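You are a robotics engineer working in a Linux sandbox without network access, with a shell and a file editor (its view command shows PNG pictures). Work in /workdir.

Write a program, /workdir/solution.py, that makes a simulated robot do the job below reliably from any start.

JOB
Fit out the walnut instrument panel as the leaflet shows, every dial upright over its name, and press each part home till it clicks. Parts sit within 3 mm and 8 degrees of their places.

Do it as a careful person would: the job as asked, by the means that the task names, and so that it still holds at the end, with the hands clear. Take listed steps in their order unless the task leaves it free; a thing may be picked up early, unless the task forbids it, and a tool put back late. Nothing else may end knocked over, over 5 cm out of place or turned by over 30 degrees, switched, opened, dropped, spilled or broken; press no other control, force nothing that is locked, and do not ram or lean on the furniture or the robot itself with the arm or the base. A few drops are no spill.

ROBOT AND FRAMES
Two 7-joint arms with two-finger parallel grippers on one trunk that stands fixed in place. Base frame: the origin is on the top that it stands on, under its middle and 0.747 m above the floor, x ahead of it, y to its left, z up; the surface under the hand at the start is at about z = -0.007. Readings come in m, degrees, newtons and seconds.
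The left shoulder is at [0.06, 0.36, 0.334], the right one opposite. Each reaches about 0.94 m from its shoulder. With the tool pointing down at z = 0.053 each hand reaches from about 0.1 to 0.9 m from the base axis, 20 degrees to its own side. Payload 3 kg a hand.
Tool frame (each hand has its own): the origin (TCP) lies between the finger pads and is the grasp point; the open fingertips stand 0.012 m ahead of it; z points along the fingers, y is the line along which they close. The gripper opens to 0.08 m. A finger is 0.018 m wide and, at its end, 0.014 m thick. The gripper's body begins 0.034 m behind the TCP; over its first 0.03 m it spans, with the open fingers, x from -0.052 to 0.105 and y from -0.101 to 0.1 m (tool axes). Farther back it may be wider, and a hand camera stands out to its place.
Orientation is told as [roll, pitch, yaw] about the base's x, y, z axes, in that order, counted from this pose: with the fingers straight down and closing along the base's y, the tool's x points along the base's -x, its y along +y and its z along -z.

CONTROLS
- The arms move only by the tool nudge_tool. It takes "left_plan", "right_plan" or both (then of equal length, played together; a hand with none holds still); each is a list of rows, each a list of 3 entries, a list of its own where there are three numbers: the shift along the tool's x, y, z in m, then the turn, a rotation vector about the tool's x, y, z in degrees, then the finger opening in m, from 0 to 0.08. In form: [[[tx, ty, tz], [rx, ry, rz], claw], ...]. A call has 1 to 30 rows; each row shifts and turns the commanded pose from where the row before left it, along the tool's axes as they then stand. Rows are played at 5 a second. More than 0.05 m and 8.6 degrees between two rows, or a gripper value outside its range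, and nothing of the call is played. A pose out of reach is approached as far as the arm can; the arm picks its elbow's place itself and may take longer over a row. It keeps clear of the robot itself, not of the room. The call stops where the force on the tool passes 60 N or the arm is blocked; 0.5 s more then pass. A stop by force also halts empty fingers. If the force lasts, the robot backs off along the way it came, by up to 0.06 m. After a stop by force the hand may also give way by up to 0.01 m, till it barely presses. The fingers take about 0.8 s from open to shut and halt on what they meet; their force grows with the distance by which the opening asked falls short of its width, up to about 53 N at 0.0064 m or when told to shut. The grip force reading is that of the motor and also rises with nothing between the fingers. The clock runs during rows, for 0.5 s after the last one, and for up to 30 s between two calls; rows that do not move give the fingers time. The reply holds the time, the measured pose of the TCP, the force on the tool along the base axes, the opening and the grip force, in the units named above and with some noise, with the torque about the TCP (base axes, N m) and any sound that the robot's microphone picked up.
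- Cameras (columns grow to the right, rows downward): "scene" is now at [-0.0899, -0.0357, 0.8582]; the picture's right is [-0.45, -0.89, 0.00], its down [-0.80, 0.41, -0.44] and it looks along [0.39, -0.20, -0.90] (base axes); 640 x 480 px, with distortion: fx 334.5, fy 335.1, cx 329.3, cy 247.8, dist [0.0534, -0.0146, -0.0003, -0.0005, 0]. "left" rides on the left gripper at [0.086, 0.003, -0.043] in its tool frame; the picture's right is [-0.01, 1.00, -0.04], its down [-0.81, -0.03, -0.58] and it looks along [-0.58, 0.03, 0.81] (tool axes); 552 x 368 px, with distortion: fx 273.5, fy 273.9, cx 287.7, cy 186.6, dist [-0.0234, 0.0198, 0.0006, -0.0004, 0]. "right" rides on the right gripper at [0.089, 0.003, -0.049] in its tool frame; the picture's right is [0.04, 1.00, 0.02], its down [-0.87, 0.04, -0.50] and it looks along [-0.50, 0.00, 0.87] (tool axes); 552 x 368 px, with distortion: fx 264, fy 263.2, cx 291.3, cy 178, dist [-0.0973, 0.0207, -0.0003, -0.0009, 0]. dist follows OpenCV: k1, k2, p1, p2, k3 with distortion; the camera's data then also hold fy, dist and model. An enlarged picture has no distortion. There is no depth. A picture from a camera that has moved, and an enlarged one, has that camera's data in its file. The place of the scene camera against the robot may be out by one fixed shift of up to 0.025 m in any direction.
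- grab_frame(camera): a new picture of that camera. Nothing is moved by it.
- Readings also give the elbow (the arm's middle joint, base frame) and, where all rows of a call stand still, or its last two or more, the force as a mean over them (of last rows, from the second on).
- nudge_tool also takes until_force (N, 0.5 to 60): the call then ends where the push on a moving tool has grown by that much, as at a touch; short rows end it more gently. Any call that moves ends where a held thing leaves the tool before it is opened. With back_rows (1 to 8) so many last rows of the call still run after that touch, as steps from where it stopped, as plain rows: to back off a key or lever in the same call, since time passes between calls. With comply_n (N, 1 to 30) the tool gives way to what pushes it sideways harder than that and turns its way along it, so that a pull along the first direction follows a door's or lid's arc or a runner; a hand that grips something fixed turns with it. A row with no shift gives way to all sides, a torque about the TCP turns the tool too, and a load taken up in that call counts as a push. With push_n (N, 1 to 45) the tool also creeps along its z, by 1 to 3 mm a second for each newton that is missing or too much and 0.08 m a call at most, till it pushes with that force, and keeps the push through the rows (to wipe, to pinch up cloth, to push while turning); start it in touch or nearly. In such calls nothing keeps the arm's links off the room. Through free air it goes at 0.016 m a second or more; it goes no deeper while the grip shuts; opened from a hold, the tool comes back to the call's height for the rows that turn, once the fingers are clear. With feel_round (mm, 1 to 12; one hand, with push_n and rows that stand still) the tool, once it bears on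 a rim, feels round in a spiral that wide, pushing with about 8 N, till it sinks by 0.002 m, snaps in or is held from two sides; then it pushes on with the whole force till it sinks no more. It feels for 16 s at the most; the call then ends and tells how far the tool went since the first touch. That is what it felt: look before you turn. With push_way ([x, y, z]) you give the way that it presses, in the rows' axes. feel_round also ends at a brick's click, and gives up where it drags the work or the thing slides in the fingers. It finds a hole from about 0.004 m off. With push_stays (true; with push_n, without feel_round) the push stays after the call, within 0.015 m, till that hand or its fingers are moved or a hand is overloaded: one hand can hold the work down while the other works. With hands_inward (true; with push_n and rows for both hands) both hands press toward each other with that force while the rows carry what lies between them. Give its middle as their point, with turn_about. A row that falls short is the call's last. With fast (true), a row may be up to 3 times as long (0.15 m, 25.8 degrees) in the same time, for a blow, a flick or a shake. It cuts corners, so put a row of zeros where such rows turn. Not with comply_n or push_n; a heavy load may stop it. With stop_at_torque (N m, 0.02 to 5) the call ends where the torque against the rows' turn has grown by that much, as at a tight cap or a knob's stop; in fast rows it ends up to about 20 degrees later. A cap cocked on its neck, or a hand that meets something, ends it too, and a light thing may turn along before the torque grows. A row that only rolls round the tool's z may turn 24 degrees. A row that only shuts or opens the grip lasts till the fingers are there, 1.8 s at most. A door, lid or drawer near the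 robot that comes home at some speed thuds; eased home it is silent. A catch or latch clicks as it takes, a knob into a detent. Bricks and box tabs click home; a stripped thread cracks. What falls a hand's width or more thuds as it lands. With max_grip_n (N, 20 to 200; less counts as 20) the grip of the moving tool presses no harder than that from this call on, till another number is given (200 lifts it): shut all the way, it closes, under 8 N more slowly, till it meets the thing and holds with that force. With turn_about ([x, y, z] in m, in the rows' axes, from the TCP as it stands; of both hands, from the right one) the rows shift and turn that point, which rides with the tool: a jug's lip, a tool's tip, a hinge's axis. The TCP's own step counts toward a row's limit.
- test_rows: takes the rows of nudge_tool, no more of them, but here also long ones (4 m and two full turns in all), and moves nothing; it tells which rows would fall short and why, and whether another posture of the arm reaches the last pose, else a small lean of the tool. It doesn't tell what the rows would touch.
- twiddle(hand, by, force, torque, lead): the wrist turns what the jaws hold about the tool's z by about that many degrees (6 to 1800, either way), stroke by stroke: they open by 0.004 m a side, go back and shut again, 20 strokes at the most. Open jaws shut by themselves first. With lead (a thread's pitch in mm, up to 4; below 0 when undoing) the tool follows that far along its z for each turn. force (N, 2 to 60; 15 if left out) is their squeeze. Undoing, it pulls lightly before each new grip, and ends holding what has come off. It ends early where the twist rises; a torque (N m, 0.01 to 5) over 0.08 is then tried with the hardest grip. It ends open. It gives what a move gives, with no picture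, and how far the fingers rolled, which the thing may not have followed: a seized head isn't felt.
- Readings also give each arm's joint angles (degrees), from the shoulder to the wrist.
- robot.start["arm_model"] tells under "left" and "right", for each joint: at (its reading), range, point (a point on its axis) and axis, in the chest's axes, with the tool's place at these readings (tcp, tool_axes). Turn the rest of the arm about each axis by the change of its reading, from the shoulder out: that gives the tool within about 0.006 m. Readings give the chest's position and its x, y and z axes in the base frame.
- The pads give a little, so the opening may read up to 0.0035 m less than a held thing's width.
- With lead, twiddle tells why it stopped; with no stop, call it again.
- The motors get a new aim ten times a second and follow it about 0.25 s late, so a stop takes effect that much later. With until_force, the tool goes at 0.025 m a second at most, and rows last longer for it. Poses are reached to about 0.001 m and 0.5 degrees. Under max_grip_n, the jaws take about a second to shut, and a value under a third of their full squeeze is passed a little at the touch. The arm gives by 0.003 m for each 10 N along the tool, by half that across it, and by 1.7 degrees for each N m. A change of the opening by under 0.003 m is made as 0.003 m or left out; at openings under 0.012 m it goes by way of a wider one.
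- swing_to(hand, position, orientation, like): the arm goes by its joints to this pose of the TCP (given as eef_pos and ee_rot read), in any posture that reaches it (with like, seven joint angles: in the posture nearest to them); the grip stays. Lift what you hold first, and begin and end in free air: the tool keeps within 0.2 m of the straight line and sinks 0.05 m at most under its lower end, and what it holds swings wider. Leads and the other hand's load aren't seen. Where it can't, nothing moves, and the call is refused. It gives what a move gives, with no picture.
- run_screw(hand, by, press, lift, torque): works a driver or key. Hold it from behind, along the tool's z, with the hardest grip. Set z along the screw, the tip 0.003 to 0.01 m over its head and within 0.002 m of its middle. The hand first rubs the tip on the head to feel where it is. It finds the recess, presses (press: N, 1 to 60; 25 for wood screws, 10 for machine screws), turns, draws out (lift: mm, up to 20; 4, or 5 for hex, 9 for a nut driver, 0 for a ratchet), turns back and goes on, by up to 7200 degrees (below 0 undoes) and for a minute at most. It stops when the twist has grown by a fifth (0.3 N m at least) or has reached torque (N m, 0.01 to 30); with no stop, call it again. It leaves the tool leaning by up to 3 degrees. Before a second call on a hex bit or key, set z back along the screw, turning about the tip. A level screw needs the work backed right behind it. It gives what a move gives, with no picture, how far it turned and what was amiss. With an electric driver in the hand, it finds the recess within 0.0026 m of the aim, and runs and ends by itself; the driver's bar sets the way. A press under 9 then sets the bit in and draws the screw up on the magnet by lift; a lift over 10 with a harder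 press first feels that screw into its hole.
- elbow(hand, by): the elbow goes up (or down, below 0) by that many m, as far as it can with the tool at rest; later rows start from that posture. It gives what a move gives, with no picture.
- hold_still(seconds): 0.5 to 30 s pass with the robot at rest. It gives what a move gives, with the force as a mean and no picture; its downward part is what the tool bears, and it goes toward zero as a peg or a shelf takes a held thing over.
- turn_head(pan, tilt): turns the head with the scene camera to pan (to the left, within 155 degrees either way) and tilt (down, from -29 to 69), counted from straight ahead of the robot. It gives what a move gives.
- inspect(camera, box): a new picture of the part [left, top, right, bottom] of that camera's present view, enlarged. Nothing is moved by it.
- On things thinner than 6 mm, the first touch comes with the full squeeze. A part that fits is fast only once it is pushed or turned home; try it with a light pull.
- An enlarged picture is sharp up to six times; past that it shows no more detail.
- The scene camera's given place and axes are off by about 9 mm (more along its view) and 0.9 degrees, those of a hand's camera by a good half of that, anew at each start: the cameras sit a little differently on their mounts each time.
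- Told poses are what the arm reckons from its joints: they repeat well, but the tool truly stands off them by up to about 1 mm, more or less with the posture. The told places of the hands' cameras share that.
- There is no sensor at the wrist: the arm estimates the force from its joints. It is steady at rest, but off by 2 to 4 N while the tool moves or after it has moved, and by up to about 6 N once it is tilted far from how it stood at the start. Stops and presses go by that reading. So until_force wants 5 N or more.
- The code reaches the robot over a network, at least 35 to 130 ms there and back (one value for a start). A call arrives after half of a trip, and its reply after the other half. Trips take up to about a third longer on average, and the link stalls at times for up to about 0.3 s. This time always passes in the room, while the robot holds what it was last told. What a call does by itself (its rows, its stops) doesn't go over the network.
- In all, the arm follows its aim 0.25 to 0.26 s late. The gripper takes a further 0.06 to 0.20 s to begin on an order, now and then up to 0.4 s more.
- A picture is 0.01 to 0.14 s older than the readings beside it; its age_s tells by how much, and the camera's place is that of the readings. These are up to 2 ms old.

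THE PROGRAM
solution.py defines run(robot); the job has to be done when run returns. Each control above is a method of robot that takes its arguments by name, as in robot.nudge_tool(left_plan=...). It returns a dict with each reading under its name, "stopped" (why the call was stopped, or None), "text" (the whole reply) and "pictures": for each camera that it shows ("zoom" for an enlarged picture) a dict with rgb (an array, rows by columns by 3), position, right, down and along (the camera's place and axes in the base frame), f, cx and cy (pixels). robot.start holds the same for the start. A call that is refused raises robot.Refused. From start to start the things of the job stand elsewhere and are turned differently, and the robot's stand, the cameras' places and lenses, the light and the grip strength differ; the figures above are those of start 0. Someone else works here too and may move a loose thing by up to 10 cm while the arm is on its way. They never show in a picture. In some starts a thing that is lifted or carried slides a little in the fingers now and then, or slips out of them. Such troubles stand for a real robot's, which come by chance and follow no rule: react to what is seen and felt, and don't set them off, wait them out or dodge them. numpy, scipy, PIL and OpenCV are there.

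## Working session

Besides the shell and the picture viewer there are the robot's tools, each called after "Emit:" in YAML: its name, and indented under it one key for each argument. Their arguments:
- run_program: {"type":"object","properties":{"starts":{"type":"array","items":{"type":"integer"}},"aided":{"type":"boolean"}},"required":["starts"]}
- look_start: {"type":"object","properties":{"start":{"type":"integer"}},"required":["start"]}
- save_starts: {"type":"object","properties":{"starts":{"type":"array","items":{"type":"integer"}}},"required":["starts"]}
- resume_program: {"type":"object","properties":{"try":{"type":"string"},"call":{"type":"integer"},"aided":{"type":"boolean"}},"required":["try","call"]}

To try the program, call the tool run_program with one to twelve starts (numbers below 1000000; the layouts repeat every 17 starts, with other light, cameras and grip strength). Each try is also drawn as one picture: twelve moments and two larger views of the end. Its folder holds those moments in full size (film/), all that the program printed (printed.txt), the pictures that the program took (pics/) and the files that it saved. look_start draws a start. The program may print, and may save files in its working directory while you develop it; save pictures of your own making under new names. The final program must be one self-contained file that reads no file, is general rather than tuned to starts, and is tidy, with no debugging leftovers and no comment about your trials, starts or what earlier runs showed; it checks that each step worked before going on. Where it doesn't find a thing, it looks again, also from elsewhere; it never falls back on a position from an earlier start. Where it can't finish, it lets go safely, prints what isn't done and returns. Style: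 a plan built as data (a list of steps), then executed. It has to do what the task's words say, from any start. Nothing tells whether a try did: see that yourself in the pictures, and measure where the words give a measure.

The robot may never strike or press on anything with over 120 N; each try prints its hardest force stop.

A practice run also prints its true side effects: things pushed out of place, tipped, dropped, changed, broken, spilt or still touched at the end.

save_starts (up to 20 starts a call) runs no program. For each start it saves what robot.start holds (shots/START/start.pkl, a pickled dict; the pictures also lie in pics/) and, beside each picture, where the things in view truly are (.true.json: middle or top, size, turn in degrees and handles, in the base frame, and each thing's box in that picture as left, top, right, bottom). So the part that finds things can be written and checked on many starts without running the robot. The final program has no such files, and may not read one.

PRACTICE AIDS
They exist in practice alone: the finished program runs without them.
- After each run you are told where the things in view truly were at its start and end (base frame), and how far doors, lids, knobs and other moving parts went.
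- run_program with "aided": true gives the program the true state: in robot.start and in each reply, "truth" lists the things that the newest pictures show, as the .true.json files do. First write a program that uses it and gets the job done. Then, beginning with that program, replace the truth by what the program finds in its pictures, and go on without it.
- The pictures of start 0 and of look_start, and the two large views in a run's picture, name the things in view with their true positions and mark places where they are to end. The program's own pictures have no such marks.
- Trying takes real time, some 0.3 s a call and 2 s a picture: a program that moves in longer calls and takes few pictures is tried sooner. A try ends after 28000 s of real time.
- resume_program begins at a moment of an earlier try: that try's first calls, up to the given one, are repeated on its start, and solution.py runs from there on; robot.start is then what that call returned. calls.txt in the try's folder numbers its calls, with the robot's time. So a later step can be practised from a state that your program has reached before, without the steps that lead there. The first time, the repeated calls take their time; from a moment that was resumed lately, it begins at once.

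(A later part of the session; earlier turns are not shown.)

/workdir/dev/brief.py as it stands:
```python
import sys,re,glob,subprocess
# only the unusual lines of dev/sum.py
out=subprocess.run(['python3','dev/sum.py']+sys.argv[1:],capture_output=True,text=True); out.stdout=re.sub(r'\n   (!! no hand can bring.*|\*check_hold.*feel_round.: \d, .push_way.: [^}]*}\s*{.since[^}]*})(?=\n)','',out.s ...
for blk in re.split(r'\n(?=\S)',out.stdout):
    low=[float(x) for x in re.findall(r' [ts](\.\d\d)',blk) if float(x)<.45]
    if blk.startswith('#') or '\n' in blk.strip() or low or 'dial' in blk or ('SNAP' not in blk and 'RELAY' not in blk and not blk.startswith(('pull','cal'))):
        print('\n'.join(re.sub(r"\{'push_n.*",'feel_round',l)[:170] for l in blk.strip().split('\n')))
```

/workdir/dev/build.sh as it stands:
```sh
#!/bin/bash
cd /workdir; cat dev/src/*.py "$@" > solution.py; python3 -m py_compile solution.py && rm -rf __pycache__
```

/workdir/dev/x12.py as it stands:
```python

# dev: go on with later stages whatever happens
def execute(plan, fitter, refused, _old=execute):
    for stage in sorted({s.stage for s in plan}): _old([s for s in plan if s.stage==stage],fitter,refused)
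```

```bash
cd /workdir && python3 dev/brief.py 050; for d in runs/050_start*; do echo $d; cat $d/printed.txt; done
```

```text
# runs/050_start64
green jewel -190 R c1.8 g0/16 t.94 t.94 t.97 t.89 c.79 c.86 !c18.9
   *check_hold 380.5 r n2 [295.1 18.1 79.3] [-12 16 0]  F[-1 2 0] w16.8/30 feel_round
green jewel 190 R c2.3 g0/30 t.92 t.92 t.96 t.94 c.85 c.81 !c18.1
   *check_hold 530.9 r n2 [308.0 -374.8 79.1] [2 30 1]  F[-0 3 -1] w17.0/30 feel_round
black rocker 57 L c1.7 g90/8 t.81 t.81 t.82 t.66 c.51 c.51 !c11.5
   *check_hold 706.4 l n2 [256.3 -238.1 75.8] [-177 7 -0]  F[-1 -1 0] w23.1/30 feel_round
black rocker 114 R RELAY c16.0 g45/34/9 t.75 t.75 t.70 t.72
   *take 736.7 r n1 [543.4 -455.0 30.3] [-67 34 9] e[0.3 -0.4 1.2] F[-0 0 1] w22.7/30  stopped in row 1 (right hand): the held thing left the tool; the command
   note: examine black rocker [250 180 7] 0 -> FOUND 0 0.80/0 0.80/0 0.80/0 0.80/0 TRUE black dash rocker d[2 -0 17] yaw -136.0/-88 tilt 0
black rocker 114 R c5.4 g90/34 t.86 t.86 t.83 t.84 c.68 c.70 !c10.7
   *check_hold 813.6 r n2 [259.3 -297.3 77.9] [2 34 -0]  F[1 2 -2] w23.8/30 feel_round
pull 0 L c0.1 g0/0 t.62 [-0.1 -1.4 0][0 0 0] t.62 [-0.1 -1.4 0][0 0 0] t.50 t.57 c.35 c.35 !c33.5
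   *check_hold 885.2 l n2 [254.0 -180.0 90.1] [-73 1 -1]  F[-0 -1 1] w21.7/30 feel_round
knob 174 R c4.2 g0/45 t.42 [2.3 1.7 0][0 0 0] t.42 [2.3 1.7 0][0 0 0] t.57 [-2.2 -0.6 0][0 0 0] t.43 c.33 c.38 [-0.6 0.2 -1.1][0 -2.1 0] !c10.0
   *check_hold 994.4 r n2 [263.2 -359.0 83.8] [17 45 -0]  F[-0 2 1] w26.0/30 feel_round
# runs/050_start65
yellow jewel 38 R c1.9 g0/16 t.87 t.87 t.84 t.92 c.64 c.85 !c19.3
   *check_hold 464.9 r n2 [344.6 -215.9 85.2] [-8 16 0]  F[1 2 -0] w16.2/24 feel_round
red rocker -57 R c4.1 g0/8 t.77 t.77 t.70 t.67 c.57 c.56 !c11.2
   *check_hold 590.0 r n2 [288.8 -126.8 81.2] [97 8 0]  F[-0 3 3] w33.3/24 feel_round
black rocker 57 R RELAY c5.5 g-34/-15 t.57 [-1.3 1.0 0][0 0 -1.6] t.57 [-1.3 1.0 0][0 0 -1.6] t.42 [1.3 0.3 0][0 0 1.2] t.38
   note: examine black rocker [510 220 14] 0 -> FOUND 0 0.81/0 0.81/0 0.81/0 0.81/0 TRUE black dash rocker d[1 -1 17] yaw -83.0/97 tilt 0
# runs/050_start66
water 76 R c3.1 g45/35 t.85 t.85 t.78 t.81 c.74 c.78 s.84 SNAP@p(-6 -0 31)
   test_rows: no right ['row 8, 9, 10, 11, 12, 13 (row 8: joint 1 at its end (1 is at the shoulder); short by 0.017 m and 3.0 degrees; another posture of the arm reaches 
   test_rows: no right ['row 8, 9, 10, 11, 12, 13 (row 8: joint 1 at its end (1 is at the shoulder); short by 0.027 m and 5.0 degrees; another posture of the arm reaches 
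   test_rows: no right ['row 9, 10, 11, 12 (row 9: joint 1 at its end (1 is at the shoulder); short by 0.079 m and 13.0 degrees; another posture of the arm reaches the la
green jewel -190 R c1.6 g0/8 t.94 t.94 t.92 t.94 c.57 c.63 !c20.5
   *check_hold 399.7 r n2 [291.8 29.1 87.2] [-12 8 -0]  F[2 0 1] w18.0/21 feel_round
orange jewel 114 R c2.7 g0/30 t.72 t.72 t.77 t.73 c.76 c.77 !c19.5
   *check_hold 525.5 r n2 [304.4 -297.6 87.7] [2 30 -0]  F[0 -1 0] w17.7/21 feel_round
red rocker -57 R RELAY c6.0 g0/-22 t.77 t.77 t.58 [-0.1 1.5 0][0 0 0.1] t.70
   note: examine red rocker [470 300 14] 0 -> FOUND 0 0.87/0 0.87/0 0.87/0 0.87/0 TRUE red dash rocker d[-2 -1 16] yaw 43.0/47 tilt 0
black rocker 114 R c3.9 g90/40 t.83 t.83 t.83 t.83 c.51 c.49 !c11.1
   *check_hold 802.1 r n2 [257.1 -300.2 85.4] [2 40 0]  F[0 2 -0] w24.8/21 feel_round
pull 0 L c0.0 g0/0 t.82 t.82 t.44 t.81 [-0.5 0.5 1.3][0 0 0] c.63 c.66 !c33.9
   *check_hold 878.0 l n2 [250.5 -176.9 95.9] [-58 -0 0]  F[1 -1 1] w22.5/21 feel_round
knob 174 R c5.8 g0/50 t.42 t.42 t.28 t.45 c.55 c.46 [1.5 -0.2 0.4][0 -1.8 0] SNAP@p(1 1 0)
# runs/050_start67
black rocker 114 R RELAY c11.4 g0/-22 t.58 t.58 t.43 [-0.2 1.3 0][0 0 -1.4] t.52
   note: examine black rocker [350 260 16] 0 -> FOUND 0 0.70/0 0.70/0 0.70/0 0.70/0 TRUE black dash rocker d[-3 -1 17] yaw -138.0/43 tilt 0
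# runs/050_start68
green jewel -190 R c2.4 g0/16 t.88 [1.3 -1.4 0][0 0 0] t.88 [1.3 -1.4 0][0 0 0] t.88 t.86 c.73 c.74 !c20.6
   *check_hold 412.0 r n2 [304.7 -11.6 86.2] [-31 16 0]  F[-0 2 2] w17.2/56 feel_round
red jewel -114 R c0.9 g0/8 t.83 [1.5 -1.1 0][0 0 0] t.83 [1.5 -1.1 0][0 0 0] t.79 t.77 c.73 c.75 !c20.6
   *check_hold 454.4 r n2 [303.0 -93.7 85.3] [-1 8 -0]  F[2 1 0] w17.2/56 feel_round
black rocker -114 R c4.7 g0/8 t.70 [1.4 -1.1 0][0 0 0.9] t.70 [1.4 -1.1 0][0 0 0.9] t.63 t.54 c.48 c.48 !c11.9
   *check_hold 621.2 r n2 [254.3 -92.3 82.6] [89 8 0]  F[0 1 3] w35.6/55 feel_round
black rocker 114 R RELAY c12.4 g45/-30 t.49 t.49 t.42 [0 2.6 0][0 0 0.8] t.36 !s1.5
   note: examine black rocker [450 -620 12] 0 -> FOUND 0 0.57/0 0.56/0 0.56/0 0.56/0 TRUE black dash rocker d[-0 -1 17] yaw -136.0/44 tilt 0
black rocker 114 R c5.0 g90/42 t.75 t.75 t.79 t.77 c.73 c.72 !c10.4
   *check_hold 835.5 r n2 [250.6 -339.2 84.3] [-2 42 -0]  F[-0 3 1] w24.8/56 feel_round
knob 174 R c4.8 g0/45 t.48 t.48 t.40 [1.7 -2.6 0][0 0 0] t.62 [0.2 0.2 1.4][0 0 0] c.33 c.46 [0.3 0 -1.6][0 0.4 0] !c9.2
   *check_hold 1005.1 r n2 [249.9 -404.7 90.8] [-1 45 0]  F[-0 4 2] w27.2/56 feel_round
# runs/050_start69
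volts 152 R c1.4 g150/16 t.88 t.88 t.88 t.77 c.61 c.66 s.81 dial -2.5/0.65 SNAP@p(-4 -3 48)
black rocker -114 R c0.2 g90/0 t.79 t.79 t.73 t.74 c.13 c.51 !c10.7
   *check_hold 546.5 r n2 [260.5 -82.3 72.6] [4 -0 0]  F[1 -1 1] w20.7/55 feel_round
black rocker 57 L c1.6 g90/8 t.72 t.72 t.63 t.67 c.08 c.46 [-1.0 -0.1 -3.3][0 -0.2 0] !c12.9
   *check_hold 652.4 l n2 [269.8 -245.2 73.7] [-176 8 0]  F[2 0 1] w21.1/54 feel_round
black rocker 114 R c3.1 g90/35 t.77 t.77 t.76 t.76 c.44 c.46 !c9.6
   *check_hold 718.3 r n2 [275.1 -298.9 75.5] [4 35 -0]  F[1 -1 1] w21.5/55 feel_round
knob -174 R c0.6 g0/0 t.68 t.68 t.59 t.74 c.65 c.67 !c8.3
   *check_hold 822.2 r n2 [257.3 -24.9 79.0] [64 0 0]  F[0 1 2] w23.8/55 feel_round
knob 174 R c5.5 g0/50 t.37 [-0.7 -3.1 0][0 0 0] t.37 [-0.7 -3.1 0][0 0 0] t.35 t.36 c.22 c.30 [1.3 -0.1 0.6][0 0 0] !c7.2
   *check_hold 868.4 r n2 [280.4 -357.9 80.6] [-49 50 -0]  F[2 -2 3] w23.0/55 feel_round
# runs/050_start70
clock 0 R c9.5 g8/30 t.87 [-1.8 -0.3 0][0 0 0] t.87 [-1.8 -0.3 0][0 0 0] t.85 t.79 c.74 c.64 s.42 dial -3.5/0.32 SNAP@p(-1 1 -0)
black rocker -114 R c0.3 g90/0 t.81 t.81 t.69 t.76 c.54 c.56 !c9.8
   *check_hold 588.6 r n2 [250.3 118.7 74.5] [3 0 0]  F[-0 0 1] w20.3/67 feel_round
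red rocker -57 R c2.3 g90/0 t.87 t.87 t.83 t.87 c.42 c.48 !c10.3
   *check_hold 626.6 r n2 [251.9 65.1 74.6] [2 0 0]  F[1 2 0] w20.3/68 feel_round
black rocker 57 R c0.3 g90/0 t.82 t.82 t.69 t.65 c.45 c.56 !c10.0
   *check_hold 659.4 r n2 [257.3 -41.0 74.7] [3 0 0]  F[0 -0 1] w20.3/67 feel_round
black rocker 114 R c1.3 g90/0 t.80 t.80 t.74 t.66 c.53 c.54 !c9.5
   *check_hold 721.1 r n2 [259.6 -93.7 74.6] [3 0 0]  F[-2 1 4] w20.3/67 feel_round
# runs/050_start71
clock 0 L c0.4 g15/0 t.86 t.86 t.01 [-2.1 -0.1 0][0 0 0] dial -132.5/0.08
   !! the clock is not where it was
   note: examine clock [487 190 22] 0 -> FOUND 0 0.82/0 0.82/0 0.82/0 0.82/0 TRUE dash clock d[0 -1 29] yaw -109.0/-109 tilt 0 looked, missing []
green jewel -190 R c2.8 g0/23
   *take 457.2 r n12 [244.3 -575.8 119.7] [-94 23 0] e[42.2 31.1 -4.4] F[2 0 0] w28.6/0   {'right hand out of reach, approached as far as the arm can': 'row 8 
   *take 459.1 r n7 [242.2 -578.5 119.7] [-94 23 -0] e[40.1 28.4 -4.4] F[-1 0 0] w28.6/0   {'right hand out of reach, approached as far as the arm can': 'row 2
   !! the right hand cannot reach that far
   *back_off 461.7 r n4 [243.3 -578.2 123.1] [-94 23 -0] e[0.6 0.0 -36.5] F[-1 -0 0] w28.6/0   {'right hand out of reach, approached as far as the arm can': 'row 1
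   *back_off 482.9 r n19 [198.0 -630.4 236.9] [-82 14 0] e[8.5 12.7 62.2] F[1 0 0] w79.9/0   {'right hand out of reach, approached as far as the arm can': 'row 13 
   *back_off 484.8 r n8 [198.7 -630.6 234.8] [-83 14 -0] e[9.2 12.5 60.1] F[2 0 0] w79.9/0   {'right hand out of reach, approached as far as the arm can': 'row 2 (
   !! the right hand cannot reach that far
   note: examine green jewel [203 -607 20] 0 -> FOUND 0 0.87/0 0.87/0 0.86/0 0.86/0 TRUE green warning jewel d[-1 0 17] yaw -130.0/-87 tilt 0 looked, missing []
black rocker -114 R RELAY c3.2 g0/0 t.73 t.73 t.55 t.63
   note: examine black rocker [490 160 11] 0 -> FOUND 0 0.68/0 0.68/0 0.68/0 0.68/0 TRUE black dash rocker d[1 -0 17] yaw -88.0/93 tilt 0
black rocker 114 R RELAY c12.1 g0/-22 t.75 t.75 t.36 [0.7 1.3 0][0 0 -0.4] t.60
   note: examine black rocker [270 220 11] 0 -> FOUND 0 0.79/0 0.79/0 0.79/0 0.79/0 TRUE black dash rocker d[-2 -2 17] yaw -131.0/48 tilt 0
knob 174 R c4.4 g0/45 t.58 t.58 t.41 t.47 c.22 c.45 [0.8 -0.3 0.3][0 -5.7 0] SNAP@p(-5 -1 46)
# runs/050_start72
oil -76 L c4.5 g165/16 t.00 dial -49.5/0.14
   !! the oil gauge is not where it was
   note: examine oil gauge [456 429 27] 0 -> FOUND 0 0.73/0 0.73/0 0.72/0 0.72/0 TRUE oil gauge d[-0 -0 24] yaw -127.0/-127 tilt 0 looked, missing []
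red rocker -57 R RELAY c5.2 g-90/-8 t.82 t.82 t.69 t.77 !s1.1
   note: examine red rocker [430 -360 18] 0 -> FOUND 0 0.83/0 0.83/0 0.83/0 0.83/0 TRUE red dash rocker d[-0 -0 17] yaw 51.0/-138 tilt 0
red rocker -57 R c0.7 g90/0 t.88 t.88 t.89 t.87 c.77 c.71 !c10.3
   *check_hold 731.6 r n2 [232.7 202.4 87.6] [177 0 0]  F[-1 -0 1] w24.8/37 feel_round
pull 0 L c1.6 g0/23 t.79 t.79 t.55 t.72 c.74 c.83 !c33.7
   *check_hold 892.0 l n2 [229.3 140.0 102.8] [-62 23 0]  F[-1 1 0] w22.6/38 feel_round
# runs/050_start73
clock 0 R c0.3 g180/0 t.87 t.87 t.67 t.79 c.61 c.66 s.83 SNAP@p(-5 -6 41)
   test_rows: no right ['row 9, 11 (row 9: the arm would meet the other arm; short by 0.003 m and 0.0 degrees; another posture of the arm reaches the last pose)']
black rocker 114 R RELAY c6.9 g90/0 t.54 t.54 t.55 t.50
   note: examine black rocker [470 -580 15] 0 -> FOUND 0 0.86/0 0.86/0 0.86/0 0.86/0 TRUE black dash rocker d[-0 -0 17] yaw -85.0/-84 tilt 0
pull 0 L c4.6 g0/45 t.97 t.97 t.81 t.96 c.86 c.91 !c30.9
   *check_hold 809.9 l n2 [244.2 -143.7 94.3] [-38 45 1]  F[-1 0 3] w20.4/28 feel_round
runs/050_start64
runs/050_start65
runs/050_start66
runs/050_start67
runs/050_start68
runs/050_start69
runs/050_start70
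runs/050_start71
runs/050_start72
runs/050_start73
```

```bash
cd /workdir && grep -n "passed its limit\|limit" runs/050_start70/log.txt | cut -c1-220; n=$(grep -n "limit" runs/050_start70/log.txt | head -1 | cut -d: -f1); sed -n "$((n-12)),$((n+3))p" runs/050_start70/log.txt | cut -c1-200; echo; n=$(grep -n "== black rocker (-114" runs/050_start70/log.txt | head -1 | cut -d: -f1); sed -n "$((n+10)),$((n+42))p" runs/050_start70/log.txt | cut -c1-330
```

```text
533:   721.1 r n2 [259.6 -93.7 74.6] [3 0 0]  F[-2 1 4] w20.3/67 {'push_n': 5, 'feel_round': 2, 'push_way': [-0.0017453283658983088, -0.001745325707611866, 0.9999969538288952]} stopped in row 2 (right hand): the force on
   704.2 r n8 [449.9 -400.1 60.2] [-42 0 0] e[-0.1 -0.1 0.4] F[1 -0 1] w32.5/0   
   measure take [0.0 -0.5 0.0] [-0.0 0.0 -0.1] share 0.74 TRUE black dash rocker d[-0 1 0] yaw -132.0/48 tilt 0
   measure take [-0.2 0.1 0.4] [0.0 0.0 0.2] share 0.66 TRUE black dash rocker d[-0 -0 -0] yaw -132.0/48 tilt 0
   707.7 r n14 [450.7 -400.4 20.5] [-42 0 0] e[0.4 0.6 -1.0] F[1 1 1] w32.5/0 {'until_force': 8.0}  
   708.9 r n1 [450.7 -400.4 20.6] [-42 0 0] e[0.2 0.3 -0.4] F[2 1 1] w20.3/67   
  insert
   714.1 r n23 [260.8 -94.5 105.3] [3 0 0] e[0.1 -0.4 1.3] F[0 1 0] w20.3/67   
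  check_hold
   measure check_hold [-0.2 -0.8 -0.1] [0.0 0.0 -0.0] share 0.53 TRUE black dash rocker d[0 0 0] yaw -88.0/-88 tilt 0
   measure check_hold [-0.3 -0.8 -0.1] [0.0 0.1 -0.0] share 0.54 TRUE black dash rocker d[0 0 0] yaw -88.0/-88 tilt 0
   715.3 r n3 [261.8 -93.3 92.4] [3 0 0] e[0.9 -0.0 0.3] F[0 -0 -0] w20.3/67   
   717.3 r n10 [261.3 -93.3 85.4] [3 0 0] e[0.4 -0.0 9.5] F[0 1 1] w20.3/67 {'until_force': 8.0} stopped in row 7 (right hand): TOUCH 
   721.1 r n2 [259.6 -93.7 74.6] [3 0 0]  F[-2 1 4] w20.3/67 {'push_n': 5, 'feel_round': 2, 'push_way': [-0.0017453283658983088, -0.001745325707611866, 0.9999969538288952]} stopped in row 2 (right han
  let_go
   722.4 r n1 [259.7 -93.6 74.7] [3 0 0] e[0.1 0.1 0.1] F[-0 1 0] w27.3/0   
   723.6 r n3 [259.3 -93.5 100.3] [3 0 0] e[-0.4 0.2 0.1] F[2 1 -0] w27.3/0   

  insert
   582.0 r n29 [250.8 118.2 103.0] [3 -0 -0] e[-0.3 -0.1 -1.6] F[0 0 0] w20.3/67   
  check_hold
   measure check_hold [0.3 -0.7 0.1] [-0.0 -0.0 -0.0] share 0.54 TRUE black dash rocker d[0 0 -0] yaw -87.0/-87 tilt 1
   measure check_hold [-0.1 -0.7 0.3] [-0.0 0.1 -0.0] share 0.56 TRUE black dash rocker d[1 1 -0] yaw -87.0/-87 tilt 1
   583.2 r n3 [250.7 118.2 91.9] [3 0 -0] e[-0.1 -0.8 -0.7] F[0 1 -0] w20.3/67   
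   585.1 r n10 [251.0 119.3 85.7] [3 0 -0] e[0.2 0.3 9.8] F[-0 1 2] w20.3/68 {'until_force': 8.0} stopped in row 6 (right hand): TOUCH 
   588.6 r n2 [250.3 118.7 74.5] [3 0 0]  F[-0 0 1] w20.3/67 {'push_n': 5, 'feel_round': 2, 'push_way': [-0.003490651415223732, 0.001745317732760636, 0.9999923845803572]} stopped in row 2 (right hand): it sank and bears again, or is held from two sides; the commanded pose is now t {'the right tool went since the first touch': [-
  let_go
   589.6 r n1 [250.4 118.7 74.4] [3 0 0] e[0.1 0.0 -0.1] F[-0 0 1] w27.3/0   
   590.7 r n3 [249.4 118.4 99.7] [3 0 0] e[-1.0 -0.3 0.2] F[0 0 -1] w27.3/0   
  press
   591.9 r n1 [249.5 118.4 99.7] [3 0 0] e[-0.4 -0.1 0.1] F[0 -0 -1] w0.0/48   
   592.7 r n1 [250.5 118.0 99.6] [3 0 0] e[-0.2 -0.3 -0.1] F[0 -0 -1] w0.0/47   
   595.3 r n10 [251.1 118.4 88.0] [3 0 0] e[0.4 0.1 5.1] F[0 2 -0] w0.0/48 {'until_force': 8.0} stopped in row 10 (right hand): TOUCH 
   596.5 r n3 [251.4 119.0 87.6] [3 0 0] e[0.3 0.1 3.8] F[-2 -2 9] w0.0/48   
   597.7 r n3 [251.3 119.0 87.5] [3 0 0] e[0.3 0.3 4.1] F[-3 -3 18] w0.0/48   
   598.8 r n3 [251.3 119.1 87.3] [3 -0 0] e[0.6 0.6 4.0] F[-2 -7 28] w0.0/48   
   600.0 r n3 [251.3 119.2 87.1] [3 -0 0] e[0.4 1.4 4.0] F[-3 -7 37] w0.0/47   
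   601.1 r n3 [250.8 118.5 86.3] [3 -0 1] e[0.1 0.7 3.3] F[-3 -5 43] w0.0/48   {'heard': 'snap'}
   602.5 r n4 [250.9 118.7 101.6] [3 -0 0] e[-1.9 -2.8 -19.6] F[-1 1 -0] w0.0/48   
== red rocker (-57, -53) right direct cost 2.3 grip [90 0 0] spin 180 from [432 -292 28] width 21.4
  take
   606.5 r n16 [432.7 -292.2 150.9] [-17 -0 -0] e[0.7 0.1 0.7] F[0 1 -1] w32.0/0   
   measure take [-1.1 -0.6 0.0] [0.0 0.0 0.7] share 0.87 TRUE red dash rocker d[0 -0 0] yaw -107.0/73 tilt 0
   measure take [-1.1 -0.6 0.0] [0.0 0.0 0.7] share 0.87 TRUE red dash rocker d[0 -0 0] yaw -107.0/73 tilt 0
   608.9 r n8 [432.2 -292.2 60.0] [-17 -0 -0] e[0.2 0.1 0.2] F[1 -0 0] w32.0/0   
   measure take [0.4 -0.1 0.0] [-0.0 -0.0 -0.0] share 0.83 TRUE red dash rocker d[-0 -0 0] yaw -107.0/73 tilt 0
   measure take [-0.3 0.1 0.7] [0.0 0.0 0.0] share 0.87 TRUE red dash rocker d[0 -0 -0] yaw -107.0/73 tilt 0
   612.3 r n14 [430.4 -293.2 21.9] [-17 0 -0] e[-0.3 -0.4 0.1] F[0 0 0] w32.0/0 {'until_force': 8.0}  
   613.3 r n1 [430.4 -293.2 22.0] [-17 0 -0] e[-0.1 -0.2 0.2] F[0 0 1] w20.3/67   
  insert
   618.9 r n25 [253.8 65.5 106.1] [3 -0 0] e[0.7 0.3 0.9] F[1 2 -1] w20.3/67   
```

View /workdir/runs/050_start70/film.png

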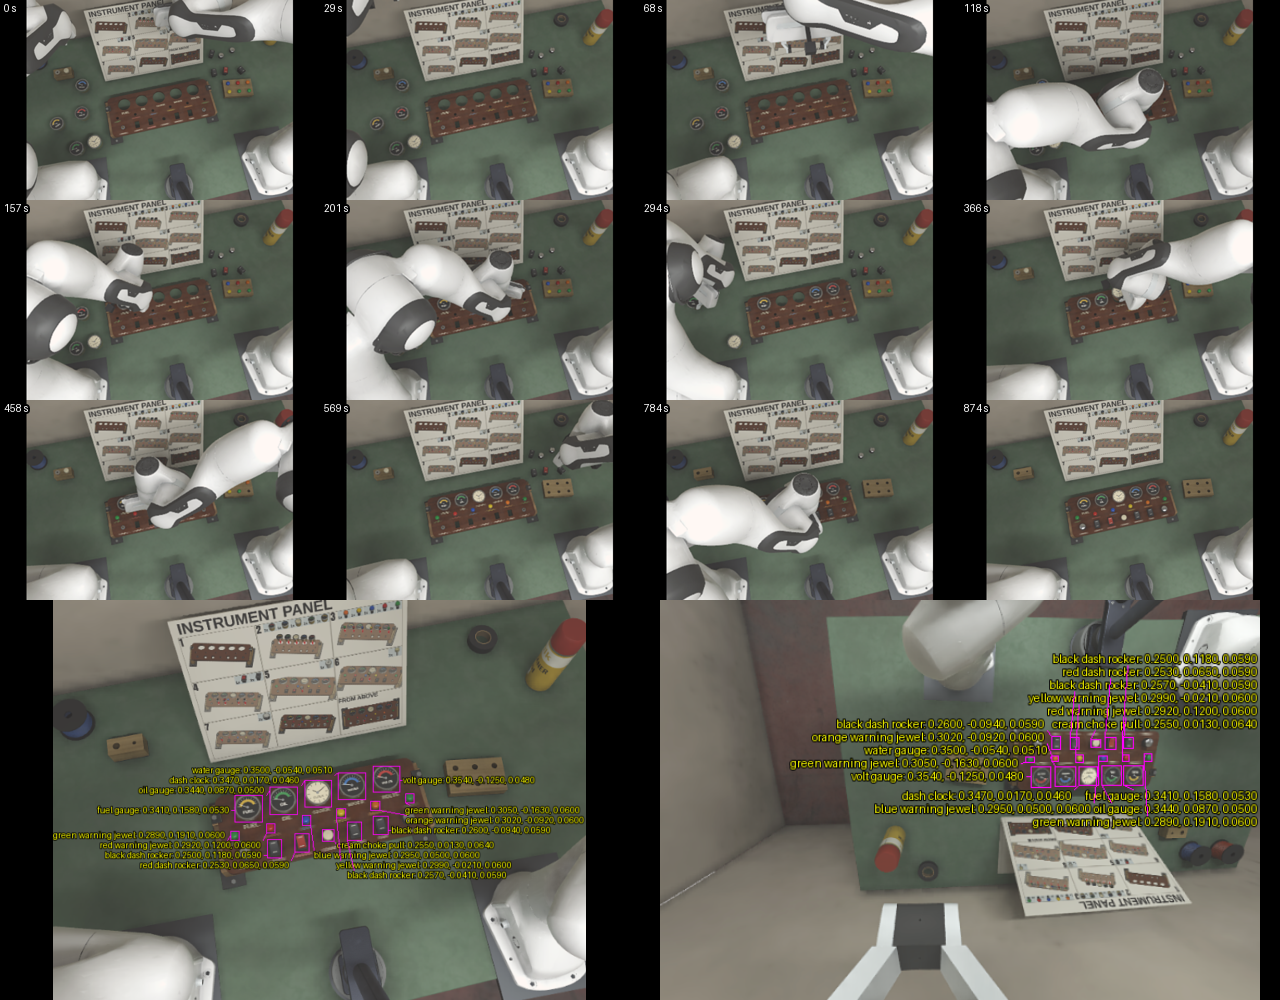

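```bash
cd /workdir; cat dev/sab.py dev/x14.py dev/rec.sh; dev/build.sh dev/log.py dev/x12.py dev/sab.py dev/x14.py
```

```text
# ======== dev saboteur: lets the held part go in mid carry
_SAB=dict(when=lambda H: False,armed=False); _srng=np.random.default_rng(int(_time.time()))
_patch(Handling,'take',lambda r,H: _SAB.update(armed=_SAB['when'](H)))
_old_play=Arms.play
def _sab_play(A,h,rows,goal=None,**o):
    if _SAB['armed'] and len(rows)>6:
        _SAB['armed']=False; k=int(_srng.integers(3,min(len(rows),_SAB.get('late',16))))
        w=min(A.width(h)+0.02,0.08); rows=(rows+A.rest(h,3))[:k+3]
        _old_play(A,h,rows[:k]+[[a,b,w] for a,b,c in rows[k:]]); _old_play(A,h,A.rest(h,6)); _say('   note: DROPPED at row',k)
        A.reading=dict(A.reading,stopped='the held thing left the tool'); return False
    return _old_play(A,h,rows,goal,**o)
Arms.play=_sab_play
def _things():
    T=_CTX.get('truth')
    if isinstance(T,dict): T=T.get('things') or sum([v.get('things',[]) if isinstance(v,dict) else v for v in T.values() if isinstance(v,(list,dict))],[])
    return [t for t in T or [] if isinstance(t,dict) and 'foot_top_z' in t and max(t['size'])<0.1]
def _named(kind,t):
    return all(w in t['name'] for w in kind.name.replace('volts','volt').split())

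# closed-loop recovery test: each step's first lift may be dropped
_SEEN=set()
def _when(H):
    key=(H.kind.name,_CTX['seat']); new=key not in _SEEN; _SEEN.add(key)
    return new and _srng.random()<_ODDS.get(H.kind.name.split()[-1],0.5)
_ODDS=dict(gauge=0.7,clock=0.7,jewel=0.35,rocker=0.4,knob=0.6,ferrule=0.5,pull=0.6)
_SAB['when']=_when; _SAB['late']=14
_old_print=print
def print(*a,**k):
    if 'file' in k or 'Put off' not in a[0]: _old_print(*a,**k)
_CTX['cap']=5000
#!/bin/bash
# recovery view of a run
python3 dev/sum.py "$@" | grep -v "DROPPED at\|thud" | sed -E 's/ [tcs]\.[0-9]{2}//g; s/the (left|right) hand was the held thing left the tool/DROP/; s/   note: / /; s/ yaw [-0-9.]+\/[-0-9]+//; s/ SNAP@.\([^)]*\)/ SNAP/' | cut -c1-150 | uniq
```

Emit:
run_program:
  starts: [74,75]
  aided: true

```text
start 74: the program ran to its end; ended at 3366 s after 1427 calls; force stops 0; side effects: none; picture: runs/051_start74/film.png
truly, at the start (base frame, m): cream choke pull middle [0.479, 0.482, 0.026], turned 138.0 degrees; fuel gauge middle [0.618, 0.467, 0.014], turned -59.0 degrees; oil gauge middle [0.313, 0.591, 0.018], turned -131.0 degrees; dash clock middle [0.194, 0.488, 0.022], turned -82.0 degrees; water gauge middle [0.215, 0.581, 0.016], turned -109.0 degrees; volt gauge middle [0.408, 0.47, 0.02], turned -57.0 degrees; green warning jewel middle [0.189, -0.101, 0.019], turned -135.0 degrees; red warning jewel middle [0.167, -0.139, 0.019], turned -131.0 degrees; blue warning jewel middle [0.222, -0.12, 0.019], turned -167.0 degrees; yellow warning jewel middle [0.179, -0.196, 0.019], turned -109.0 degrees; orange warning jewel middle [0.2, -0.158, 0.019], turned -106.0 degrees; green warning jewel middle [0.145, -0.177, 0.019], turned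 -120.0 degrees; black dash rocker middle [0.317, -0.134, 0.011], turned -84.0 degrees; red dash rocker middle [0.376, -0.169, 0.011], turned -97.0 degrees; black dash rocker middle [0.402, -0.228, 0.011], turned -77.0 degrees; black dash rocker middle [0.49, -0.141, 0.011], turned -131.0 degrees
truly, at the end (base frame, m): cream choke pull middle [0.276, 0.181, 0.069], turned -93.0 degrees; fuel gauge middle [0.361, 0.326, 0.053], turned -93.0 degrees; oil gauge middle [0.358, 0.252, 0.049], turned -92.0 degrees; dash clock middle [0.356, 0.178, 0.045], turned -92.0 degrees; water gauge middle [0.353, 0.104, 0.051], turned -93.0 degrees; volt gauge middle [0.35, 0.03, 0.047], turned -92.0 degrees; green warning jewel middle [0.31, 0.365, 0.06], turned -116.0 degrees; red warning jewel middle [0.307, 0.291, 0.06], turned -161.0 degrees; blue warning jewel middle [0.304, 0.217, 0.06], turned 104.0 degrees; yellow warning jewel middle [0.302, 0.143, 0.06], turned -123.0 degrees; orange warning jewel middle [0.299, 0.069, 0.06], turned -107.0 degrees; green warning jewel middle [0.296, -0.005, 0.06], turned -132.0 degrees; black dash rocker middle [0.257, 0.126, 0.059], turned -92.0 degrees; red dash rocker middle [0.261, 0.237, 0.059], turned -92.0 degrees; black dash rocker middle [0.263, 0.293, 0.059], turned -92.0 degrees; black dash rocker middle [0.255, 0.071, 0.059], turned -92.0 degrees
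solution.py:2227: UserWarning: Gimbal lock detected. Setting third angle to zero since it is not possible to uniquely determine all angles.
  if after: after(r,*a,**k)
Not done: fit the choke ferrule in seat 1 of its row (the choke ferrule cannot be found).
Not done: fit the choke pull in seat 1 of its row (the choke pull could not be brought into its seat).

start 75: the program ran to its end; ended at 2951 s after 1296 calls; force stops 0; side effects: dp ferrule was dropped, not set down; picture: runs/051_start75/film.png
truly, at the start (base frame, m): cream choke pull middle [0.278, 0.401, 0.025], turned -165.0 degrees; fuel gauge middle [0.362, 0.419, 0.013], turned -58.0 degrees; oil gauge middle [0.582, 0.354, 0.017], turned -120.0 degrees; dash clock middle [0.196, 0.316, 0.021], turned -86.0 degrees; water gauge middle [0.477, 0.316, 0.015], turned -97.0 degrees; volt gauge middle [0.376, 0.289, 0.019], turned -49.0 degrees; green warning jewel middle [0.344, -0.298, 0.018], turned -80.0 degrees; red warning jewel middle [0.343, -0.343, 0.018], turned -93.0 degrees; blue warning jewel middle [0.342, -0.389, 0.018], turned 0.0 degrees; yellow warning jewel middle [0.383, -0.344, 0.018], turned -180.0 degrees; orange warning jewel middle [0.382, -0.39, 0.018], turned -39.0 degrees; green warning jewel middle [0.384, -0.299, 0.018], turned -115.0 degrees; black dash rocker middle [0.464, -0.428, 0.01], turned 91.0 degrees; red dash rocker middle [0.44, -0.264, 0.01], turned 100.0 degrees; black dash rocker middle [0.458, -0.343, 0.01], turned -48.0 degrees; black dash rocker middle [0.506, -0.24, 0.01], turned -78.0 degrees
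truly, at the end (base frame, m): cream choke pull middle [0.28, 0.007, 0.055], turned 110.0 degrees; fuel gauge middle [0.364, 0.167, 0.054], turned -86.0 degrees; oil gauge middle [0.37, 0.09, 0.05], turned -86.0 degrees; dash clock middle [0.377, 0.014, 0.046], turned -84.0 degrees; water gauge middle [0.383, -0.063, 0.052], turned -86.0 degrees; volt gauge middle [0.389, -0.14, 0.048], turned -85.0 degrees; green warning jewel middle [0.337, -0.182, 0.061], turned -44.0 degrees; red warning jewel middle [0.313, 0.124, 0.061], turned 105.0 degrees; blue warning jewel middle [0.319, 0.048, 0.061], turned -2.0 degrees; yellow warning jewel middle [0.325, -0.029, 0.061], turned 124.0 degrees; orange warning jewel middle [0.331, -0.106, 0.061], turned -26.0 degrees; green warning jewel middle [0.307, 0.201, 0.061], turned -85.0 degrees; black dash rocker middle [0.267, 0.121, 0.06], turned 94.0 degrees; red dash rocker middle [0.272, 0.063, 0.06], turned 95.0 degrees; black dash rocker middle [0.281, -0.052, 0.06], turned 95.0 degrees; black dash rocker middle [0.286, -0.109, 0.06], turned -85.0 degrees
Not done: fit the choke ferrule in seat 1 of its row (no hand can bring the choke ferrule to its seat).
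Not done: fit the choke pull in seat 1 of its row (the choke pull could not be brought into its seat).
Not done: fit the knob in seat 2 of its row (no hand can bring the knob to its seat).
```

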